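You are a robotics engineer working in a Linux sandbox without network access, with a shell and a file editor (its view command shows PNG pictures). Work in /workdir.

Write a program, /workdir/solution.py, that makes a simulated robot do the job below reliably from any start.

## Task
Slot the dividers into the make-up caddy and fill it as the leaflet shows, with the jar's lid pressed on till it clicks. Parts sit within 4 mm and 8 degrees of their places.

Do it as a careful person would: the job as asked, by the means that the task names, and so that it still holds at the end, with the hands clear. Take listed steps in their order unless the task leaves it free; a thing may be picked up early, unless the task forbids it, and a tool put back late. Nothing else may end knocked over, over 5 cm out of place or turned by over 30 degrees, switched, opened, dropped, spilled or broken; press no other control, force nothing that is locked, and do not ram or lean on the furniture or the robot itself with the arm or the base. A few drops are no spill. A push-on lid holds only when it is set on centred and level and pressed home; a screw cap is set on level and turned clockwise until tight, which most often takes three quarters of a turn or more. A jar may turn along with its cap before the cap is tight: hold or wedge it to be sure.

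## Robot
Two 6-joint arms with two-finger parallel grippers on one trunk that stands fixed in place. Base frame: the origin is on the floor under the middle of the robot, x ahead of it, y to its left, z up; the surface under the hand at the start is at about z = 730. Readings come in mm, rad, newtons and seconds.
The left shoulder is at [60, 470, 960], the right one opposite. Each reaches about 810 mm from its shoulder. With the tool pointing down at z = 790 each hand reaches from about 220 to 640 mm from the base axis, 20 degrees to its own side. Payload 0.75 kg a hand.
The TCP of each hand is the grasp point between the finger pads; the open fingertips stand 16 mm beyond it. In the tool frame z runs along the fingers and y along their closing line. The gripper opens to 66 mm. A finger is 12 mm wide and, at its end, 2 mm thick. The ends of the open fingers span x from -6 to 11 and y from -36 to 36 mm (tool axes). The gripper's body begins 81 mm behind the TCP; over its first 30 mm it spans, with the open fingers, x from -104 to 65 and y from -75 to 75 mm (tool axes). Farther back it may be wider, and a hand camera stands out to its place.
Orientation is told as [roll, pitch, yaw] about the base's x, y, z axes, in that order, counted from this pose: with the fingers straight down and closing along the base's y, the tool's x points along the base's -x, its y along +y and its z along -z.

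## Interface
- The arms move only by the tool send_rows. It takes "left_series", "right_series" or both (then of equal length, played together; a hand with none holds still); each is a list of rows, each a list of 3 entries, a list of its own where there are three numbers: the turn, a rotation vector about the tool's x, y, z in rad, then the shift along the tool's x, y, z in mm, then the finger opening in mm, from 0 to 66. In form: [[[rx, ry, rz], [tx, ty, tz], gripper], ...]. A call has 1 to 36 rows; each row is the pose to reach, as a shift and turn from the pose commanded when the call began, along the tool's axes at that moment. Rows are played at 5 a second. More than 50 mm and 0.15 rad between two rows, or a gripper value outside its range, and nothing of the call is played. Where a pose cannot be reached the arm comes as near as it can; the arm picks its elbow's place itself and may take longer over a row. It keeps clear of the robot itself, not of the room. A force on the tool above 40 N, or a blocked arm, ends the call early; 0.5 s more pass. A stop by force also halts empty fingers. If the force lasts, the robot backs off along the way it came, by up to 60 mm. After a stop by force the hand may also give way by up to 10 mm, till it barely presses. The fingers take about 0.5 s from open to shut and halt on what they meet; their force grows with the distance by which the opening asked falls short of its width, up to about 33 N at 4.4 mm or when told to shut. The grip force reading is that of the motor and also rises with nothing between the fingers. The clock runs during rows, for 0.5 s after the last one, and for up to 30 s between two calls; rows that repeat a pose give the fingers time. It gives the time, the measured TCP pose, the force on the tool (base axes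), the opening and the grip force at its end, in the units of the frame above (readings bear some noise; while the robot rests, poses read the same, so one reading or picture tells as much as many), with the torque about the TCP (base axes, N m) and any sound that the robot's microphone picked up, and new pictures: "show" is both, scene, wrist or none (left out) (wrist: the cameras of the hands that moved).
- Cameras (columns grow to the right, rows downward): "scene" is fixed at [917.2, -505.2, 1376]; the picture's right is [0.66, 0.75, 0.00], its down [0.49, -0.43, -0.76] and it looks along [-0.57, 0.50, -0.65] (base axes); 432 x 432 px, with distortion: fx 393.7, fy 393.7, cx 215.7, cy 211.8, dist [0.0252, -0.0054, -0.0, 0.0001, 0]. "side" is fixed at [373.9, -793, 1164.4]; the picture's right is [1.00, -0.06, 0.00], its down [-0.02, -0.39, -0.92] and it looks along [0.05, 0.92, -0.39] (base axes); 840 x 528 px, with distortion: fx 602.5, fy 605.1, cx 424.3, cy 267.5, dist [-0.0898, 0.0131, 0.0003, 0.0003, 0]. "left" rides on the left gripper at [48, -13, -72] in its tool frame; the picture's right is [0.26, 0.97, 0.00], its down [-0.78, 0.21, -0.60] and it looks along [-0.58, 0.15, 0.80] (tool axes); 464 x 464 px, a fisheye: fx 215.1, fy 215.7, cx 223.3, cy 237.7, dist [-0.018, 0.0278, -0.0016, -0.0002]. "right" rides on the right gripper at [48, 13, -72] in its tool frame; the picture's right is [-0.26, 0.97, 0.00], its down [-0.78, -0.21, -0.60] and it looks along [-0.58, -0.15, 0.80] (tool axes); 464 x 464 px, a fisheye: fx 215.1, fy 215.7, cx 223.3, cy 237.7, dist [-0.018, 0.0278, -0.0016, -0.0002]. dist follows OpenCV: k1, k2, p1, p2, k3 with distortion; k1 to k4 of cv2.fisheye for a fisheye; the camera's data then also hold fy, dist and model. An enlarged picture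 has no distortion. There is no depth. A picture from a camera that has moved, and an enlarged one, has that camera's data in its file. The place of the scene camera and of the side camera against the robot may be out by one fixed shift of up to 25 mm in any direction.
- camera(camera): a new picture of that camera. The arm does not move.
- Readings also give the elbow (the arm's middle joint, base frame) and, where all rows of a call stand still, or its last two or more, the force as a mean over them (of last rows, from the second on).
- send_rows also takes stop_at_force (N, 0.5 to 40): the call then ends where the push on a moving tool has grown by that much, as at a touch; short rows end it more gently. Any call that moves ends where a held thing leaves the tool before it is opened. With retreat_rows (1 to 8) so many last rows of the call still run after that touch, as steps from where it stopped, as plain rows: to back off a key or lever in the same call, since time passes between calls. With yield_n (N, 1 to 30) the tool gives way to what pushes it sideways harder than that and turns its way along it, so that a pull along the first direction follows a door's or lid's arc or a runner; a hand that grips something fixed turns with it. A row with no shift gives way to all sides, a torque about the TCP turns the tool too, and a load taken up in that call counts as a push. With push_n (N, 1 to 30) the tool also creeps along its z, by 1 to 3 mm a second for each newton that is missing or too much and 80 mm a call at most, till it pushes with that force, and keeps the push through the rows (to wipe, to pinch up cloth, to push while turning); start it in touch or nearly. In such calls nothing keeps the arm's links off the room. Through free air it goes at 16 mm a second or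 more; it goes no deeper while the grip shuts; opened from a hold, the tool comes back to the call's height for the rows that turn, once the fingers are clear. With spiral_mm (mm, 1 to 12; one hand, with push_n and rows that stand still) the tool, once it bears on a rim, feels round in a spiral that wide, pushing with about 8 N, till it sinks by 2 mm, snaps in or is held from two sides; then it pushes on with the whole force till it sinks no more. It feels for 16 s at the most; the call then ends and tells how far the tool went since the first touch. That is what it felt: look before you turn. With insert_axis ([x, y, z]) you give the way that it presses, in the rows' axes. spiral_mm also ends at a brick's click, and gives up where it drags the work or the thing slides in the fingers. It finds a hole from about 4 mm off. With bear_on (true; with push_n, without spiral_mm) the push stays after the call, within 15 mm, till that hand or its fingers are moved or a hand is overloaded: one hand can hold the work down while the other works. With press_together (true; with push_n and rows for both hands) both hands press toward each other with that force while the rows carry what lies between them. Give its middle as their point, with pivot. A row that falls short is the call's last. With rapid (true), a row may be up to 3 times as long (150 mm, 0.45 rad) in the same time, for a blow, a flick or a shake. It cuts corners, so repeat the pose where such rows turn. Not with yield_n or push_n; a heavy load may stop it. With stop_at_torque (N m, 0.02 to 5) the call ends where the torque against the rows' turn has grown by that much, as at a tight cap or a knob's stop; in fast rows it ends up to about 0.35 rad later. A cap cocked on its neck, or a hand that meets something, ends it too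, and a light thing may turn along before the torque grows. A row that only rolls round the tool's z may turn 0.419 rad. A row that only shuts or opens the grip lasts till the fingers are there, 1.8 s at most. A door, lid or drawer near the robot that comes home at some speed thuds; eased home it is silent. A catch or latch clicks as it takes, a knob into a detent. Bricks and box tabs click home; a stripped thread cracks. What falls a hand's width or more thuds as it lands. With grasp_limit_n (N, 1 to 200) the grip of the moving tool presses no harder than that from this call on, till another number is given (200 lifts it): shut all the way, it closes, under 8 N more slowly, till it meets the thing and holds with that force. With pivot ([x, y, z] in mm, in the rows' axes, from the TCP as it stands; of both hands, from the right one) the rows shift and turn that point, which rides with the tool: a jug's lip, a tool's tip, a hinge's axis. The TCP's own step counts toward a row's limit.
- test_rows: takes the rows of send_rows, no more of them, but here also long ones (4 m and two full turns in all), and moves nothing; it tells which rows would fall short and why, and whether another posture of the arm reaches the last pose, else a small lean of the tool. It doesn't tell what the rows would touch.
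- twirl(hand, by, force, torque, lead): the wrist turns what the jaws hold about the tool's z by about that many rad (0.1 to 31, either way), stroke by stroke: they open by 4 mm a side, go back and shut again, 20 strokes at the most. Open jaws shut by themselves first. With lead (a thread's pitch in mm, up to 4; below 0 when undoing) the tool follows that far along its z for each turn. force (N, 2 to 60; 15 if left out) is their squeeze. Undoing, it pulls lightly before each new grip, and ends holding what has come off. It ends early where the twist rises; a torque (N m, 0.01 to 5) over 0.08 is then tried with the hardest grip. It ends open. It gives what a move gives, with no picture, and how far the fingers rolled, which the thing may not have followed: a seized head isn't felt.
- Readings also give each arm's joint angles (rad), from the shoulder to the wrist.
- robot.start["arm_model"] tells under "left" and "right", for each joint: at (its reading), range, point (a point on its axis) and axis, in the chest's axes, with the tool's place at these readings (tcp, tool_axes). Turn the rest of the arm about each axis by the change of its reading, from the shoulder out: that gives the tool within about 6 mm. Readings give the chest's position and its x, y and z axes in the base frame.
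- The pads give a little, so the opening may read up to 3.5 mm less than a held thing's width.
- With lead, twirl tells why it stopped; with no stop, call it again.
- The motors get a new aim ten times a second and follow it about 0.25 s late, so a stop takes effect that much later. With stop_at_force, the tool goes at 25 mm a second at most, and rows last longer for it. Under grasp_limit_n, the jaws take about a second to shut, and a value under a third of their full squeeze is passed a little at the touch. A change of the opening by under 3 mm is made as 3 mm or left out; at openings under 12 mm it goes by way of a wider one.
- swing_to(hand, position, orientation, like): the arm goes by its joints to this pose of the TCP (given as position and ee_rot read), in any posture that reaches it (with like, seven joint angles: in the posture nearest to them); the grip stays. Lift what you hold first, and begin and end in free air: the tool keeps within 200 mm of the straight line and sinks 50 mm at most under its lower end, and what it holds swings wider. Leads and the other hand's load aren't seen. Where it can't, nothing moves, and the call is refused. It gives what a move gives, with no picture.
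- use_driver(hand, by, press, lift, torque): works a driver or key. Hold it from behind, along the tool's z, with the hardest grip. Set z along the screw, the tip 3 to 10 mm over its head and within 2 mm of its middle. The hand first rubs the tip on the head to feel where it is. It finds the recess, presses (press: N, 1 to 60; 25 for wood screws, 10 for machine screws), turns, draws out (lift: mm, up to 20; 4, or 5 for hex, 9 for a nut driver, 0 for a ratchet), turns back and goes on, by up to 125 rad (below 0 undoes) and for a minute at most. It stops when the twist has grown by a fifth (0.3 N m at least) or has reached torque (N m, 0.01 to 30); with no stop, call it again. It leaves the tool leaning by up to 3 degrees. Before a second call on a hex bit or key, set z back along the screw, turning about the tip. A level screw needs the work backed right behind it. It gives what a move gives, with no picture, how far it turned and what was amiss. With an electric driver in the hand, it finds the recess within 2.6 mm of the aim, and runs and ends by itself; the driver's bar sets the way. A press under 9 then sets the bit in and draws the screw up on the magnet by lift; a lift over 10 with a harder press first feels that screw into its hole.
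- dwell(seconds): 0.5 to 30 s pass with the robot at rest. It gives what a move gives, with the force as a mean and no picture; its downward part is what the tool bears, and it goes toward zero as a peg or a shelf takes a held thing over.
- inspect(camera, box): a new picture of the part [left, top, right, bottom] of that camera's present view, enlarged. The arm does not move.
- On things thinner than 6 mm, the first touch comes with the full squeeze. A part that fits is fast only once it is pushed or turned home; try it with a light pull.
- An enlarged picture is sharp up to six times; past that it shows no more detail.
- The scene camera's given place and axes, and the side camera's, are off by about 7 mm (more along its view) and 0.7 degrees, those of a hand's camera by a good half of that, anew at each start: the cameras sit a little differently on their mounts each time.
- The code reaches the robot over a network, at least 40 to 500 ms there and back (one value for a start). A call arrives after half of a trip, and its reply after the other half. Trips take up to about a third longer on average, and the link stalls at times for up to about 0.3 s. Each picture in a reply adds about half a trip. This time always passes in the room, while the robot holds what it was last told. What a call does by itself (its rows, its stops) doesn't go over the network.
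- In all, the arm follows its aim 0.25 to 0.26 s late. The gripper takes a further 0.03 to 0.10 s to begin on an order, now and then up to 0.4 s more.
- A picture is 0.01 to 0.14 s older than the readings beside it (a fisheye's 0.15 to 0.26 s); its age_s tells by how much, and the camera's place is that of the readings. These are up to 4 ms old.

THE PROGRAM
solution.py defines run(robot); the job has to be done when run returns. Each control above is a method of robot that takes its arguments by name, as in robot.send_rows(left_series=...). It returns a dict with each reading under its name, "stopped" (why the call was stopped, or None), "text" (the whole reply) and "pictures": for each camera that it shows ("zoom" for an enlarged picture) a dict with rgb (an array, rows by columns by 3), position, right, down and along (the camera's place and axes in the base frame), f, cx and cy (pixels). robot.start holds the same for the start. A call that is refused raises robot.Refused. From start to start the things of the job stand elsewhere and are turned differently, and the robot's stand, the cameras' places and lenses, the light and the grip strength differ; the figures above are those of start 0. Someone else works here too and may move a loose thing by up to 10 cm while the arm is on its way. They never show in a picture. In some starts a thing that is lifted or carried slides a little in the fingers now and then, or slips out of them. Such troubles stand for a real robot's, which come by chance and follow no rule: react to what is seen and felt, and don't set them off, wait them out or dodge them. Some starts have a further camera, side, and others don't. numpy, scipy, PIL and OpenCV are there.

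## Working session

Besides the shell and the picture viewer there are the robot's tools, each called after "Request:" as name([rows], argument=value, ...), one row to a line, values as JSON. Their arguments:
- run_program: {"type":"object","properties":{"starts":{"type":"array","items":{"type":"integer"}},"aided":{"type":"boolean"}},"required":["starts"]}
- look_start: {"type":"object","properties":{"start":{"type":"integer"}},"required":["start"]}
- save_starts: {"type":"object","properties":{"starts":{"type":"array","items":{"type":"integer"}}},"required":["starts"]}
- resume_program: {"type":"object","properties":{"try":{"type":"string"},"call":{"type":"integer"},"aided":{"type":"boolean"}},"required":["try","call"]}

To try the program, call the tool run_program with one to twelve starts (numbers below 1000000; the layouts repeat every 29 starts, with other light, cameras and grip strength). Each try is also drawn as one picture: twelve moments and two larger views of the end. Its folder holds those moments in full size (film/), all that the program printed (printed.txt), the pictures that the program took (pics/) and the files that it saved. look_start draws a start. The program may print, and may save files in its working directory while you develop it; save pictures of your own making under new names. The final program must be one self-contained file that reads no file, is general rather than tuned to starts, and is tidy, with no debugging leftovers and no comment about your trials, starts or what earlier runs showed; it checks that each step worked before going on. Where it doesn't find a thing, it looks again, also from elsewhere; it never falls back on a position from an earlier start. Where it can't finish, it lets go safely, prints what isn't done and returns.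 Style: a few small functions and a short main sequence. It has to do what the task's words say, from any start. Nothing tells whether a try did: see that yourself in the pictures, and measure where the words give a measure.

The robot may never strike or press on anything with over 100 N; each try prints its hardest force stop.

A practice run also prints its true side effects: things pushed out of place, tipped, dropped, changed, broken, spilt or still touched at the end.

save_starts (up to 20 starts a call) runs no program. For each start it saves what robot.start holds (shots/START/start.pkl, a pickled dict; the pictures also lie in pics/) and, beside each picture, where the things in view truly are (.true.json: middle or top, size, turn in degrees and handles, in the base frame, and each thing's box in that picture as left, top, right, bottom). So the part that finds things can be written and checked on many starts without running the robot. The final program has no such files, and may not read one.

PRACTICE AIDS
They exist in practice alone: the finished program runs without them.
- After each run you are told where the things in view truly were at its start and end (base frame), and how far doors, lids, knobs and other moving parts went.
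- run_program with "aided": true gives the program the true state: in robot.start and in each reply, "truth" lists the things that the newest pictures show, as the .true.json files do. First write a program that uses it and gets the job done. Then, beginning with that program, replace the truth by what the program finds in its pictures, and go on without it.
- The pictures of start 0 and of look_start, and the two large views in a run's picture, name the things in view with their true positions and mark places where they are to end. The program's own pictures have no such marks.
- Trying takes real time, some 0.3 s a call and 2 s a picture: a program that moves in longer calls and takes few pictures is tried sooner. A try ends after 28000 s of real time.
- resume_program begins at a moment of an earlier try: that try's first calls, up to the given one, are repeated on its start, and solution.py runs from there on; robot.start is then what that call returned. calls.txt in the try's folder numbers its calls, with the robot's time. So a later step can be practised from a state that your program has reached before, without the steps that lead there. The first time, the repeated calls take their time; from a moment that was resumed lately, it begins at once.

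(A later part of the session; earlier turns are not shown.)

Request:
run_program(starts=[3,4,7,9,12,16,18,19,20,21,24,27], aided=true)

```text
start 3: the program ran to its end; ended at 56 s after 32 calls; force stops 0; side effects: none; picture: runs/007_start3/film.png
truly, at the start (base frame, mm): short divider middle [338.0, 310.0, 758.0], turned 6.0 degrees; short divider middle [343.0, 261.0, 758.0], turned 6.0 degrees; handle divider middle [333.0, 360.0, 788.0], turned 6.0 degrees; lipstick holder middle [264.0, 192.0, 766.0], turned -165.0 degrees; gold lipstick middle [207.0, 286.0, 775.0], turned -129.0 degrees; gold lipstick middle [367.0, 198.0, 775.0], turned 100.0 degrees; gold lipstick middle [236.0, -126.0, 775.0], turned -87.0 degrees; gold lipstick middle [231.0, -185.0, 775.0], turned 68.0 degrees; brush stand middle [535.0, 86.0, 765.0], turned -3.0 degrees; blusher brush middle [513.0, -268.0, 807.0], turned -84.0 degrees; cotton pad jar middle [374.0, -137.0, 769.0], turned -1.0 degrees; toner bottle middle [639.0, -94.0, 756.0], turned -85.0 degrees; cologne bottle middle [395.0, -345.0, 776.0], turned 66.0 degrees; cold cream jar middle [253.0, 9.0, 769.0], turned -95.0 degrees; jar lid middle [403.0, -229.0, 753.0], turned -84.0 degrees; caddy tray middle [410.0, 48.0, 756.0], turned -84.0 degrees
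truly, at the end (base frame, mm): short divider middle [338.0, 310.0, 758.0], turned 6.0 degrees; short divider middle [343.0, 261.0, 758.0], turned 6.0 degrees; handle divider middle [333.0, 360.0, 788.0], turned 6.0 degrees; lipstick holder middle [264.0, 192.0, 766.0], turned -165.0 degrees; gold lipstick middle [207.0, 286.0, 775.0], turned -129.0 degrees; gold lipstick middle [367.0, 198.0, 775.0], turned 100.0 degrees; gold lipstick middle [236.0, -126.0, 775.0], turned -87.0 degrees; gold lipstick middle [231.0, -185.0, 775.0], turned 68.0 degrees; brush stand middle [535.0, 86.0, 765.0], turned -3.0 degrees; blusher brush middle [513.0, -268.0, 807.0], turned -84.0 degrees; cotton pad jar middle [374.0, -137.0, 769.0], turned -1.0 degrees; toner bottle middle [639.0, -94.0, 756.0], turned -85.0 degrees; cologne bottle middle [395.0, -345.0, 776.0], turned 66.0 degrees; cold cream jar middle [253.0, 9.0, 769.0], turned -95.0 degrees; jar lid middle [403.0, -229.0, 753.0], turned -84.0 degrees; caddy tray middle [410.0, 48.0, 756.0], turned -84.0 degrees

start 4: the program ran to its end; ended at 68 s after 32 calls; force stops 0; side effects: none; picture: runs/007_start4/film.png
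truly, at the start (base frame, mm): short divider middle [427.0, 435.0, 758.0], turned 3.0 degrees; short divider middle [430.0, 385.0, 758.0], turned 3.0 degrees; handle divider middle [424.0, 485.0, 788.0], turned 3.0 degrees; lipstick holder middle [597.0, 432.0, 764.0], turned 145.0 degrees; gold lipstick middle [282.0, 349.0, 775.0], turned 39.0 degrees; gold lipstick middle [277.0, 392.0, 775.0], turned -119.0 degrees; gold lipstick middle [396.0, 40.0, 775.0], turned 4.0 degrees; gold lipstick middle [312.0, 103.0, 775.0], turned -151.0 degrees; brush stand middle [538.0, 338.0, 768.0], turned -87.0 degrees; blusher brush middle [578.0, -150.0, 807.0], turned -87.0 degrees; cotton pad jar middle [492.0, -27.0, 769.0], turned 105.0 degrees; toner bottle middle [563.0, 4.0, 799.0], turned -87.0 degrees; cologne bottle middle [574.0, -246.0, 772.0], turned 178.0 degrees; cold cream jar middle [337.0, -60.0, 769.0], turned 128.0 degrees; jar lid middle [470.0, -107.0, 753.0], turned -87.0 degrees; purple work board middle [443.0, 167.0, 752.0], turned -87.0 degrees
truly, at the end (base frame, mm): short divider middle [427.0, 435.0, 758.0], turned 3.0 degrees; short divider middle [430.0, 385.0, 758.0], turned 3.0 degrees; handle divider middle [424.0, 485.0, 788.0], turned 3.0 degrees; lipstick holder middle [597.0, 432.0, 764.0], turned 145.0 degrees; gold lipstick middle [282.0, 349.0, 775.0], turned 39.0 degrees; gold lipstick middle [277.0, 392.0, 775.0], turned -119.0 degrees; gold lipstick middle [396.0, 40.0, 775.0], turned 4.0 degrees; gold lipstick middle [312.0, 103.0, 775.0], turned -151.0 degrees; brush stand middle [538.0, 338.0, 768.0], turned -87.0 degrees; blusher brush middle [578.0, -150.0, 807.0], turned -87.0 degrees; cotton pad jar middle [492.0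, -27.0, 769.0], turned 105.0 degrees; toner bottle middle [563.0, 4.0, 799.0], turned -87.0 degrees; cologne bottle middle [574.0, -246.0, 772.0], turned 178.0 degrees; cold cream jar middle [337.0, -60.0, 769.0], turned 128.0 degrees; jar lid middle [470.0, -107.0, 753.0], turned -87.0 degrees; purple work board middle [443.0, 167.0, 752.0], turned -87.0 degrees

start 7: the program ran to its end; ended at 54 s after 32 calls; force stops 0; side effects: none; picture: runs/007_start7/film.png
truly, at the start (base frame, mm): short divider middle [537.0, 226.0, 758.0], turned -9.0 degrees; short divider middle [529.0, 177.0, 758.0], turned -9.0 degrees; handle divider middle [545.0, 275.0, 788.0], turned -9.0 degrees; lipstick holder middle [402.0, 192.0, 766.0], turned -35.0 degrees; gold lipstick middle [568.0, 359.0, 740.0], turned 167.0 degrees; gold lipstick middle [488.0, 123.0, 775.0], turned -170.0 degrees; gold lipstick middle [330.0, -131.0, 775.0], turned -173.0 degrees; gold lipstick middle [629.0, -141.0, 775.0], turned -7.0 degrees; brush stand middle [681.0, 131.0, 768.0], turned 12.0 degrees; blusher brush middle [557.0, -378.0, 807.0], turned -99.0 degrees; cotton pad jar middle [509.0, -221.0, 769.0], turned 171.0 degrees; toner bottle middle [687.0, -249.0, 756.0], turned 77.0 degrees; cologne bottle middle [563.0, -308.0, 782.0], turned -99.0 degrees; cold cream jar middle [328.0, -239.0, 769.0], turned -31.0 degrees; jar lid middle [461.0, -312.0, 753.0], turned -99.0 degrees; purple work board middle [495.0, -39.0, 752.0], turned -99.0 degrees
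truly, at the end (base frame, mm): short divider middle [537.0, 226.0, 758.0], turned -9.0 degrees; short divider middle [529.0, 177.0, 758.0], turned -9.0 degrees; handle divider middle [545.0, 275.0, 788.0], turned -9.0 degrees; lipstick holder middle [402.0, 192.0, 766.0], turned -35.0 degrees; gold lipstick middle [568.0, 359.0, 740.0], turned 167.0 degrees; gold lipstick middle [488.0, 123.0, 775.0], turned -170.0 degrees; gold lipstick middle [330.0, -131.0, 775.0], turned -173.0 degrees; gold lipstick middle [629.0, -141.0, 775.0], turned -7.0 degrees; brush stand middle [681.0, 131.0, 768.0], turned 12.0 degrees; blusher brush middle [557.0, -378.0, 807.0], turned -99.0 degrees; cotton pad jar middle [509.0, -221.0, 769.0], turned 171.0 degrees; toner bottle middle [687.0, -249.0, 756.0], turned 77.0 degrees; cologne bottle middle [563.0, -308.0, 782.0], turned -99.0 degrees; cold cream jar middle [328.0, -239.0, 769.0], turned -31.0 degrees; jar lid middle [461.0, -312.0, 753.0], turned -99.0 degrees

start 9: the program ran to its end; ended at 58 s after 32 calls; force stops 0; side effects: none; picture: runs/007_start9/film.png
truly, at the start (base frame, mm): short divider middle [619.0, 295.0, 758.0], turned -32.0 degrees; short divider middle [592.0, 252.0, 758.0], turned -32.0 degrees; handle divider middle [646.0, 337.0, 788.0], turned -32.0 degrees; lipstick holder middle [429.0, 219.0, 766.0], turned -101.0 degrees; gold lipstick middle [646.0, 13.0, 765.0], turned 38.0 degrees; gold lipstick middle [549.0, 227.0, 775.0], turned -148.0 degrees; gold lipstick middle [340.0, 135.0, 775.0], turned -104.0 degrees; gold lipstick middle [335.0, -8.0, 775.0], turned 72.0 degrees; brush stand middle [524.0, 356.0, 768.0], turned 61.0 degrees; blusher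 brush middle [399.0, -268.0, 807.0], turned -122.0 degrees; cotton pad jar middle [388.0, -89.0, 769.0], turned -122.0 degrees; toner bottle middle [478.0, -134.0, 799.0], turned -122.0 degrees; cologne bottle middle [383.0, -358.0, 772.0], turned -113.0 degrees; cold cream jar middle [273.0, -72.0, 769.0], turned -33.0 degrees; jar lid middle [337.0, -170.0, 753.0], turned -122.0 degrees; caddy tray middle [514.0, 44.0, 756.0], turned -122.0 degrees
truly, at the end (base frame, mm): short divider middle [619.0, 295.0, 758.0], turned -32.0 degrees; short divider middle [592.0, 252.0, 758.0], turned -32.0 degrees; handle divider middle [646.0, 337.0, 788.0], turned -32.0 degrees; lipstick holder middle [429.0, 219.0, 766.0], turned -101.0 degrees; gold lipstick middle [646.0, 13.0, 765.0], turned 38.0 degrees; gold lipstick middle [549.0, 227.0, 775.0], turned -148.0 degrees; gold lipstick middle [340.0, 135.0, 775.0], turned -104.0 degrees; gold lipstick middle [335.0, -8.0, 775.0], turned 72.0 degrees; brush stand middle [524.0, 356.0, 768.0], turned 61.0 degrees; blusher brush middle [399.0, -268.0, 807.0], turned -122.0 degrees; cotton pad jar middle [388.0, -89.0, 769.0], turned -122.0 degrees; toner bottle middle [478.0, -134.0, 799.0], turned -122.0 degrees; cologne bottle middle [383.0, -358.0, 772.0], turned -113.0 degrees; cold cream jar middle [273.0, -72.0, 769.0], turned -33.0 degrees; jar lid middle [337.0, -170.0, 753.0], turned -122.0 degrees

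start 12: the program ran to its end; ended at 60 s after 32 calls; force stops 0; side effects: none; picture: runs/007_start12/film.png
truly, at the start (base frame, mm): short divider middle [462.0, 224.0, 758.0], turned -5.0 degrees; short divider middle [457.0, 174.0, 758.0], turned -5.0 degrees; handle divider middle [466.0, 273.0, 788.0], turned -5.0 degrees; lipstick holder middle [327.0, 156.0, 766.0], turned -36.0 degrees; gold lipstick middle [656.0, 192.0, 740.0], turned 82.0 degrees; gold lipstick middle [623.0, 45.0, 765.0], turned 74.0 degrees; gold lipstick middle [282.0, -57.0, 775.0], turned 64.0 degrees; gold lipstick middle [633.0, -73.0, 740.0], turned 82.0 degrees; brush stand middle [584.0, 115.0, 768.0], turned 164.0 degrees; blusher brush middle [525.0, -377.0, 807.0], turned -95.0 degrees; cotton pad jar middle [433.0, -224.0, 769.0], turned -95.0 degrees; toner bottle middle [524.0, -244.0, 799.0], turned 2.0 degrees; cologne bottle middle [540.0, -449.0, 772.0], turned 88.0 degrees; cold cream jar middle [296.0, -169.0, 769.0], turned 56.0 degrees; jar lid middle [425.0, -318.0, 753.0], turned -95.0 degrees; purple work board middle [439.0, -43.0, 752.0], turned -95.0 degrees
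truly, at the end (base frame, mm): short divider middle [462.0, 224.0, 758.0], turned -5.0 degrees; short divider middle [457.0, 174.0, 758.0], turned -5.0 degrees; handle divider middle [466.0, 273.0, 788.0], turned -5.0 degrees; lipstick holder middle [327.0, 156.0, 766.0], turned -36.0 degrees; gold lipstick middle [656.0, 192.0, 740.0], turned 82.0 degrees; gold lipstick middle [623.0, 45.0, 765.0], turned 74.0 degrees; gold lipstick middle [282.0, -57.0, 775.0], turned 64.0 degrees; gold lipstick middle [633.0, -73.0, 740.0], turned 82.0 degrees; brush stand middle [584.0, 115.0, 768.0], turned 164.0 degrees; blusher brush middle [525.0, -377.0, 807.0], turned -95.0 degrees; cotton pad jar middle [433.0, -224.0, 769.0], turned -95.0 degrees; toner bottle middle [524.0, -244.0, 799.0], turned 2.0 degrees; cologne bottle middle [540.0, -449.0, 772.0], turned 88.0 degrees; cold cream jar middle [296.0, -169.0, 769.0], turned 56.0 degrees; jar lid middle [425.0, -318.0, 753.0], turned -95.0 degrees

start 16: the program ran to its end; ended at 64 s after 32 calls; force stops 0; side effects: none; picture: runs/007_start16/film.png
truly, at the start (base frame, mm): short divider middle [551.0, 154.0, 758.0], turned -15.0 degrees; short divider middle [539.0, 106.0, 758.0], turned -15.0 degrees; handle divider middle [564.0, 203.0, 788.0], turned -15.0 degrees; lipstick holder middle [441.0, 69.0, 766.0], turned -67.0 degrees; gold lipstick middle [556.0, 47.0, 775.0], turned -1.0 degrees; gold lipstick middle [336.0, -54.0, 775.0], turned 99.0 degrees; gold lipstick middle [333.0, -107.0, 775.0], turned 66.0 degrees; gold lipstick middle [612.0, -202.0, 775.0], turned 124.0 degrees; brush stand middle [512.0, 274.0, 764.0], turned 161.0 degrees; blusher brush middle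 [512.0, -448.0, 807.0], turned -105.0 degrees; cotton pad jar middle [447.0, -281.0, 769.0], turned -105.0 degrees; toner bottle middle [546.0, -297.0, 799.0], turned -105.0 degrees; cologne bottle middle [456.0, -500.0, 772.0], turned 156.0 degrees; cold cream jar middle [356.0, -227.0, 769.0], turned 168.0 degrees; jar lid middle [423.0, -373.0, 753.0], turned -105.0 degrees; purple work board middle [483.0, -105.0, 752.0], turned -105.0 degrees
truly, at the end (base frame, mm): short divider middle [551.0, 154.0, 758.0], turned -15.0 degrees; short divider middle [539.0, 106.0, 758.0], turned -15.0 degrees; handle divider middle [564.0, 203.0, 788.0], turned -15.0 degrees; lipstick holder middle [441.0, 69.0, 766.0], turned -67.0 degrees; gold lipstick middle [556.0, 47.0, 775.0], turned -1.0 degrees; gold lipstick middle [336.0, -54.0, 775.0], turned 99.0 degrees; gold lipstick middle [333.0, -107.0, 775.0], turned 66.0 degrees; gold lipstick middle [612.0, -202.0, 775.0], turned 124.0 degrees; brush stand middle [512.0, 274.0, 764.0], turned 161.0 degrees; blusher brush middle [512.0, -448.0, 807.0], turned -105.0 degrees; cotton pad jar middle [447.0, -281.0, 769.0], turned -105.0 degrees; toner bottle middle [546.0, -297.0, 799.0], turned -105.0 degrees; cologne bottle middle [456.0, -500.0, 772.0], turned 156.0 degrees; cold cream jar middle [356.0, -227.0, 769.0], turned 168.0 degrees; jar lid middle [423.0, -373.0, 753.0], turned -105.0 degrees; purple work board middle [483.0, -105.0, 752.0], turned -105.0 degrees

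start 18: the program ran to its end; ended at 69 s after 32 calls; force stops 0; side effects: none; picture: runs/007_start18/film.png
truly, at the start (base frame, mm): short divider middle [338.0, 293.0, 758.0], turned 10.0 degrees; short divider middle [346.0, 243.0, 758.0], turned 10.0 degrees; handle divider middle [330.0, 342.0, 788.0], turned 10.0 degrees; lipstick holder middle [357.0, 404.0, 763.0], turned -85.0 degrees; gold lipstick middle [558.0, 211.0, 740.0], turned 99.0 degrees; gold lipstick middle [456.0, 324.0, 775.0], turned 67.0 degrees; gold lipstick middle [520.0, -179.0, 775.0], turned -77.0 degrees; gold lipstick middle [331.0, -188.0, 775.0], turned 133.0 degrees; brush stand middle [254.0, 76.0, 768.0], turned 88.0 degrees; blusher brush middle [550.0, -273.0, 807.0], turned -80.0 degrees; cotton pad jar middle [416.0, -166.0, 769.0], turned 44.0 degrees; toner bottle middle [632.0, -123.0, 756.0], turned 92.0 degrees; cologne bottle middle [312.0, -279.0, 782.0], turned -130.0 degrees; cold cream jar middle [284.0, -128.0, 769.0], turned -5.0 degrees; jar lid middle [438.0, -241.0, 753.0], turned -80.0 degrees; caddy tray middle [427.0, 36.0, 756.0], turned -80.0 degrees
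truly, at the end (base frame, mm): short divider middle [338.0, 293.0, 758.0], turned 10.0 degrees; short divider middle [346.0, 243.0, 758.0], turned 10.0 degrees; handle divider middle [330.0, 342.0, 788.0], turned 10.0 degrees; lipstick holder middle [357.0, 404.0, 763.0], turned -85.0 degrees; gold lipstick middle [558.0, 211.0, 740.0], turned 99.0 degrees; gold lipstick middle [456.0, 324.0, 775.0], turned 67.0 degrees; gold lipstick middle [520.0, -179.0, 775.0], turned -77.0 degrees; gold lipstick middle [331.0, -188.0, 775.0], turned 133.0 degrees; brush stand middle [254.0, 76.0, 768.0], turned 88.0 degrees; blusher brush middle [550.0, -273.0, 807.0], turned -80.0 degrees; cotton pad jar middle [416.0, -166.0, 769.0], turned 44.0 degrees; toner bottle middle [632.0, -123.0, 756.0], turned 92.0 degrees; cologne bottle middle [312.0, -279.0, 782.0], turned -130.0 degrees; cold cream jar middle [284.0, -128.0, 769.0], turned -5.0 degrees; jar lid middle [438.0, -241.0, 753.0], turned -80.0 degrees

start 19: the program ran to its end; ended at 57 s after 32 calls; force stops 0; side effects: none; picture: runs/007_start19/film.png
truly, at the start (base frame, mm): short divider middle [580.0, 211.0, 758.0], turned -33.0 degrees; short divider middle [553.0, 169.0, 758.0], turned -33.0 degrees; handle divider middle [607.0, 254.0, 788.0], turned -33.0 degrees; lipstick holder middle [469.0, 264.0, 766.0], turned -130.0 degrees; gold lipstick middle [692.0, 135.0, 775.0], turned 35.0 degrees; gold lipstick middle [558.0, 108.0, 775.0], turned 107.0 degrees; gold lipstick middle [542.0, -136.0, 775.0], turned -63.0 degrees; gold lipstick middle [275.0, -157.0, 775.0], turned -62.0 degrees; brush stand middle [686.0, 52.0, 764.0], turned 61.0 degrees; blusher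 brush middle [358.0, -350.0, 807.0], turned -123.0 degrees; cotton pad jar middle [402.0, -186.0, 769.0], turned 51.0 degrees; toner bottle middle [539.0, -317.0, 756.0], turned -119.0 degrees; cologne bottle middle [236.0, -342.0, 777.0], turned 88.0 degrees; cold cream jar middle [225.0, -99.0, 769.0], turned -97.0 degrees; jar lid middle [296.0, -252.0, 753.0], turned -123.0 degrees; purple work board middle [436.0, -15.0, 752.0], turned -123.0 degrees
truly, at the end (base frame, mm): short divider middle [580.0, 211.0, 758.0], turned -33.0 degrees; short divider middle [553.0, 169.0, 758.0], turned -33.0 degrees; handle divider middle [607.0, 254.0, 788.0], turned -33.0 degrees; lipstick holder middle [469.0, 264.0, 766.0], turned -130.0 degrees; gold lipstick middle [692.0, 135.0, 775.0], turned 35.0 degrees; gold lipstick middle [558.0, 108.0, 775.0], turned 107.0 degrees; gold lipstick middle [542.0, -136.0, 775.0], turned -63.0 degrees; gold lipstick middle [275.0, -157.0, 775.0], turned -62.0 degrees; brush stand middle [686.0, 52.0, 764.0], turned 61.0 degrees; blusher brush middle [358.0, -350.0, 807.0], turned -123.0 degrees; cotton pad jar middle [402.0, -186.0, 769.0], turned 51.0 degrees; toner bottle middle [539.0, -317.0, 756.0], turned -119.0 degrees; cologne bottle middle [236.0, -342.0, 777.0], turned 88.0 degrees; cold cream jar middle [225.0, -99.0, 769.0], turned -97.0 degrees; jar lid middle [296.0, -252.0, 753.0], turned -123.0 degrees

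start 20: the program ran to its end; ended at 62 s after 32 calls; force stops 0; side effects: none; picture: runs/007_start20/film.png
truly, at the start (base frame, mm): short divider middle [362.0, 315.0, 758.0], turned 3.0 degrees; short divider middle [365.0, 265.0, 758.0], turned 3.0 degrees; handle divider middle [360.0, 365.0, 788.0], turned 3.0 degrees; lipstick holder middle [351.0, 216.0, 766.0], turned 5.0 degrees; gold lipstick middle [473.0, 323.0, 775.0], turned 116.0 degrees; gold lipstick middle [525.0, 81.0, 775.0], turned 42.0 degrees; gold lipstick middle [472.0, -153.0, 775.0], turned 5.0 degrees; gold lipstick middle [257.0, -10.0, 775.0], turned 68.0 degrees; brush stand middle [519.0, 223.0, 768.0], turned -84.0 degrees; blusher brush middle [508.0, -271.0, 807.0], turned -87.0 degrees; cotton pad jar middle [404.0, -121.0, 769.0], turned -28.0 degrees; toner bottle middle [601.0, -34.0, 757.0], turned -81.0 degrees; cologne bottle middle [293.0, -238.0, 782.0], turned 159.0 degrees; cold cream jar middle [279.0, -74.0, 769.0], turned -81.0 degrees; jar lid middle [400.0, -227.0, 753.0], turned -87.0 degrees; caddy tray middle [421.0, 50.0, 756.0], turned -87.0 degrees
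truly, at the end (base frame, mm): short divider middle [362.0, 315.0, 758.0], turned 3.0 degrees; short divider middle [365.0, 265.0, 758.0], turned 3.0 degrees; handle divider middle [360.0, 365.0, 788.0], turned 3.0 degrees; lipstick holder middle [351.0, 216.0, 766.0], turned 5.0 degrees; gold lipstick middle [473.0, 323.0, 775.0], turned 116.0 degrees; gold lipstick middle [525.0, 81.0, 775.0], turned 42.0 degrees; gold lipstick middle [472.0, -153.0, 775.0], turned 5.0 degrees; gold lipstick middle [257.0, -10.0, 775.0], turned 68.0 degrees; brush stand middle [519.0, 223.0, 768.0], turned -84.0 degrees; blusher brush middle [508.0, -271.0, 807.0], turned -87.0 degrees; cotton pad jar middle [404.0, -121.0, 769.0], turned -28.0 degrees; toner bottle middle [601.0, -34.0, 757.0], turned -81.0 degrees; cologne bottle middle [293.0, -238.0, 782.0], turned 159.0 degrees; cold cream jar middle [279.0, -74.0, 769.0], turned -81.0 degrees; jar lid middle [400.0, -227.0, 753.0], turned -87.0 degrees; caddy tray middle [421.0, 50.0, 756.0], turned -87.0 degrees

start 21: the program ran to its end; ended at 65 s after 32 calls; force stops 0; side effects: none; picture: runs/007_start21/film.png
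truly, at the start (base frame, mm): short divider middle [521.0, 156.0, 758.0], turned -8.0 degrees; short divider middle [514.0, 107.0, 758.0], turned -8.0 degrees; handle divider middle [529.0, 206.0, 788.0], turned -8.0 degrees; lipstick holder middle [364.0, 77.0, 766.0], turned 94.0 degrees; gold lipstick middle [661.0, -101.0, 765.0], turned 57.0 degrees; gold lipstick middle [512.0, 59.0, 775.0], turned -4.0 degrees; gold lipstick middle [320.0, -166.0, 775.0], turned -158.0 degrees; gold lipstick middle [339.0, -132.0, 775.0], turned 168.0 degrees; brush stand middle [660.0, 101.0, 768.0], turned -104.0 degrees; blusher brush middle [548.0, -447.0, 807.0], turned -98.0 degrees; cotton pad jar middle [441.0, -298.0, 769.0], turned 131.0 degrees; toner bottle middle [690.0, -302.0, 777.0], turned 90.0 degrees; cologne bottle middle [421.0, -457.0, 782.0], turned 98.0 degrees; cold cream jar middle [335.0, -282.0, 769.0], turned 133.0 degrees; jar lid middle [451.0, -382.0, 753.0], turned -98.0 degrees; purple work board middle [482.0, -109.0, 752.0], turned -98.0 degrees
truly, at the end (base frame, mm): short divider middle [521.0, 156.0, 758.0], turned -8.0 degrees; short divider middle [514.0, 107.0, 758.0], turned -8.0 degrees; handle divider middle [529.0, 206.0, 788.0], turned -8.0 degrees; lipstick holder middle [364.0, 77.0, 766.0], turned 94.0 degrees; gold lipstick middle [661.0, -101.0, 765.0], turned 57.0 degrees; gold lipstick middle [512.0, 59.0, 775.0], turned -4.0 degrees; gold lipstick middle [320.0, -166.0, 775.0], turned -158.0 degrees; gold lipstick middle [339.0, -132.0, 775.0], turned 168.0 degrees; brush stand middle [660.0, 101.0, 768.0], turned -104.0 degrees; blusher brush middle [548.0, -447.0, 807.0], turned -98.0 degrees; cotton pad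 jar middle [441.0, -298.0, 769.0], turned 131.0 degrees; toner bottle middle [690.0, -302.0, 777.0], turned 90.0 degrees; cologne bottle middle [421.0, -457.0, 782.0], turned 98.0 degrees; cold cream jar middle [335.0, -282.0, 769.0], turned 133.0 degrees; jar lid middle [451.0, -382.0, 753.0], turned -98.0 degrees; purple work board middle [482.0, -109.0, 752.0], turned -98.0 degrees

start 24: the program ran to its end; ended at 56 s after 32 calls; force stops 0; side effects: none; picture: runs/007_start24/film.png
truly, at the start (base frame, mm): short divider middle [390.0, 232.0, 758.0], turned 2.0 degrees; short divider middle [392.0, 182.0, 758.0], turned 2.0 degrees; handle divider middle [389.0, 282.0, 788.0], turned 2.0 degrees; lipstick holder middle [576.0, 26.0, 762.0], turned 18.0 degrees; gold lipstick middle [246.0, 175.0, 775.0], turned -50.0 degrees; gold lipstick middle [267.0, 37.0, 775.0], turned 161.0 degrees; gold lipstick middle [361.0, -181.0, 775.0], turned -1.0 degrees; gold lipstick middle [274.0, -170.0, 775.0], turned -60.0 degrees; brush stand middle [563.0, 142.0, 765.0], turned 73.0 degrees; blusher brush middle [523.0, -357.0, 807.0], turned -88.0 degrees; cotton pad jar middle [393.0, -237.0, 769.0], turned 77.0 degrees; toner bottle middle [513.0, -203.0, 799.0], turned -88.0 degrees; cologne bottle middle [422.0, -415.0, 777.0], turned 123.0 degrees; cold cream jar middle [309.0, -239.0, 769.0], turned -88.0 degrees; jar lid middle [417.0, -311.0, 753.0], turned -88.0 degrees; caddy tray middle [443.0, -35.0, 756.0], turned -88.0 degrees
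truly, at the end (base frame, mm): short divider middle [390.0, 232.0, 758.0], turned 2.0 degrees; short divider middle [392.0, 182.0, 758.0], turned 2.0 degrees; handle divider middle [389.0, 282.0, 788.0], turned 2.0 degrees; lipstick holder middle [576.0, 26.0, 762.0], turned 18.0 degrees; gold lipstick middle [246.0, 175.0, 775.0], turned -50.0 degrees; gold lipstick middle [267.0, 37.0, 775.0], turned 161.0 degrees; gold lipstick middle [361.0, -181.0, 775.0], turned -1.0 degrees; gold lipstick middle [274.0, -170.0, 775.0], turned -60.0 degrees; brush stand middle [563.0, 142.0, 765.0], turned 73.0 degrees; blusher brush middle [523.0, -357.0, 807.0], turned -88.0 degrees; cotton pad jar middle [393.0, -237.0, 769.0], turned 77.0 degrees; toner bottle middle [513.0, -203.0, 799.0], turned -88.0 degrees; cologne bottle middle [422.0, -415.0, 777.0], turned 123.0 degrees; cold cream jar middle [309.0, -239.0, 769.0], turned -88.0 degrees; jar lid middle [417.0, -311.0, 753.0], turned -88.0 degrees

start 27: the program ran to its end; ended at 63 s after 32 calls; force stops 0; side effects: none; picture: runs/007_start27/film.png
truly, at the start (base frame, mm): short divider middle [359.0, 313.0, 758.0], turned 2.0 degrees; short divider middle [360.0, 263.0, 758.0], turned 2.0 degrees; handle divider middle [358.0, 363.0, 788.0], turned 2.0 degrees; lipstick holder middle [236.0, 272.0, 766.0], turned -150.0 degrees; gold lipstick middle [430.0, 448.0, 740.0], turned 2.0 degrees; gold lipstick middle [305.0, 183.0, 775.0], turned 45.0 degrees; gold lipstick middle [237.0, -100.0, 775.0], turned -164.0 degrees; gold lipstick middle [319.0, -114.0, 775.0], turned 133.0 degrees; brush stand middle [481.0, 243.0, 768.0], turned -79.0 degrees; blusher brush middle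 [490.0, -277.0, 807.0], turned -88.0 degrees; cotton pad jar middle [395.0, -151.0, 769.0], turned -102.0 degrees; toner bottle middle [501.0, -121.0, 799.0], turned 149.0 degrees; cologne bottle middle [434.0, -356.0, 772.0], turned -50.0 degrees; cold cream jar middle [304.0, -170.0, 769.0], turned 179.0 degrees; jar lid middle [384.0, -230.0, 753.0], turned -88.0 degrees; caddy tray middle [411.0, 46.0, 756.0], turned -88.0 degrees
truly, at the end (base frame, mm): short divider middle [359.0, 313.0, 758.0], turned 2.0 degrees; short divider middle [360.0, 263.0, 758.0], turned 2.0 degrees; handle divider middle [358.0, 363.0, 788.0], turned 2.0 degrees; lipstick holder middle [236.0, 272.0, 766.0], turned -150.0 degrees; gold lipstick middle [430.0, 448.0, 740.0], turned 2.0 degrees; gold lipstick middle [305.0, 183.0, 775.0], turned 45.0 degrees; gold lipstick middle [237.0, -100.0, 775.0], turned -164.0 degrees; gold lipstick middle [319.0, -114.0, 775.0], turned 133.0 degrees; brush stand middle [481.0, 243.0, 768.0], turned -79.0 degrees; blusher brush middle [490.0, -277.0, 807.0], turned -88.0 degrees; cotton pad jar middle [395.0, -151.0, 769.0], turned -102.0 degrees; toner bottle middle [501.0, -121.0, 799.0], turned 149.0 degrees; cologne bottle middle [434.0, -356.0, 772.0], turned -50.0 degrees; cold cream jar middle [304.0, -170.0, 769.0], turned 179.0 degrees; jar lid middle [384.0, -230.0, 753.0], turned -88.0 degrees; caddy tray middle [411.0, 46.0, 756.0], turned -88.0 degrees
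```

```bash
cd /workdir && ls -la . src dev runs | head -120
```

```text
.:
total 72
drwxr-xr-x 10 agent agent  4096 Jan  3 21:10 .
drwxr-xr-x 22 root  root   4096 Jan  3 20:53 ..
drwx------  3 agent agent  4096 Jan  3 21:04 .config
drwxr-xr-x  2 agent agent  4096 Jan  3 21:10 dev
drwxr-xr-x  2 agent agent  4096 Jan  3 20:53 pics
drwxr-xr-x 20 agent agent  4096 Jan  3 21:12 runs
drwxr-xr-x 42 agent agent  4096 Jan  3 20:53 shots
-rw-r--r--  1 agent agent 26398 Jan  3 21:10 solution.py
drwxr-xr-x  2 agent agent  4096 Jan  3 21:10 src
drwxr-xr-x  3 agent agent  4096 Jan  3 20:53 start0
drwxr-xr-x  2 agent agent  4096 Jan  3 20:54 view

dev:
total 15148
drwxr-xr-x  2 agent agent    4096 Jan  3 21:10 .
drwxr-xr-x 10 agent agent    4096 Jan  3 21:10 ..
-rw-r--r--  1 agent agent   35534 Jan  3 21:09 cal_0.pkl
-rw-r--r--  1 agent agent     963 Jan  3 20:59 exp1.py
-rw-r--r--  1 agent agent    2066 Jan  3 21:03 exp2.py
-rw-r--r--  1 agent agent    1163 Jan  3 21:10 exp3.py
-rw-r--r--  1 agent agent    2651 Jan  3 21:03 exp_base.py
-rw-r--r--  1 agent agent    1410 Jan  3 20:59 kin.py
-rw-r--r--  1 agent agent    1604 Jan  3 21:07 lab.py
-rw-r--r--  1 agent agent    2316 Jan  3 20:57 layouts.py
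-rw-r--r--  1 agent agent 7428098 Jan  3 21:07 mosaic.pkl
-rw-r--r--  1 agent agent     602 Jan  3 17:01 sheet.py
-rw-r--r--  1 agent agent     256 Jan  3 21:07 side0.npy
-rw-r--r--  1 agent agent 7954856 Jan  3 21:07 side0_zooms.pkl
-rw-r--r--  1 agent agent     864 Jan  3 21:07 t1.py
-rw-r--r--  1 agent agent    2423 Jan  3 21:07 t2.py
-rw-r--r--  1 agent agent     984 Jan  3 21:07 t3.py
-rw-r--r--  1 agent agent    1395 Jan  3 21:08 t4.py
-rw-r--r--  1 agent agent    2259 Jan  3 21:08 t5.py
-rw-r--r--  1 agent agent    1480 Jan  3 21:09 t6.py
-rw-r--r--  1 agent agent    2721 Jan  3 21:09 t7.py
-rw-r--r--  1 agent agent    1232 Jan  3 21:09 t8.py
-rw-r--r--  1 agent agent     271 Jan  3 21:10 t9.py
-rw-r--r--  1 agent agent    1101 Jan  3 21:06 truth.py

runs:
total 80
drwxr-xr-x 20 agent agent 4096 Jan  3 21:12 .
drwxr-xr-x 10 agent agent 4096 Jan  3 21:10 ..
drwxr-xr-x  2 agent agent 4096 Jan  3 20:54 003_start0
drwxr-xr-x  4 agent agent 4096 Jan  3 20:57 004_start0
drwxr-xr-x  4 agent agent 4096 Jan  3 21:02 005_start0
drwxr-xr-x  4 agent agent 4096 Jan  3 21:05 006_start0
drwxr-xr-x  4 agent agent 4096 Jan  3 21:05 006_start17
drwxr-xr-x  4 agent agent 4096 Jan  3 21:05 006_start8
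drwxr-xr-x  4 agent agent 4096 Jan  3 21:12 007_start12
drwxr-xr-x  4 agent agent 4096 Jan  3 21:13 007_start16
drwxr-xr-x  4 agent agent 4096 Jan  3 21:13 007_start18
drwxr-xr-x  4 agent agent 4096 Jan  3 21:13 007_start19
drwxr-xr-x  4 agent agent 4096 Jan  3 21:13 007_start20
drwxr-xr-x  4 agent agent 4096 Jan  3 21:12 007_start21
drwxr-xr-x  4 agent agent 4096 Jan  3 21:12 007_start24
drwxr-xr-x  4 agent agent 4096 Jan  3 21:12 007_start27
drwxr-xr-x  4 agent agent 4096 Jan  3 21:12 007_start3
drwxr-xr-x  4 agent agent 4096 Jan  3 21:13 007_start4
drwxr-xr-x  4 agent agent 4096 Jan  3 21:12 007_start7
drwxr-xr-x  4 agent agent 4096 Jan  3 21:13 007_start9

src:
total 36
drwxr-xr-x  2 agent agent 4096 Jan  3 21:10 .
drwxr-xr-x 10 agent agent 4096 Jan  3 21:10 ..
-rw-r--r--  1 agent agent 7276 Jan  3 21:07 a_geometry.py
-rw-r--r--  1 agent agent 3744 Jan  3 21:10 b_parts.py
-rw-r--r--  1 agent agent 8666 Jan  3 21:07 c_vision.py
-rw-r--r--  1 agent agent 1481 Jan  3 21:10 d_search.py
```

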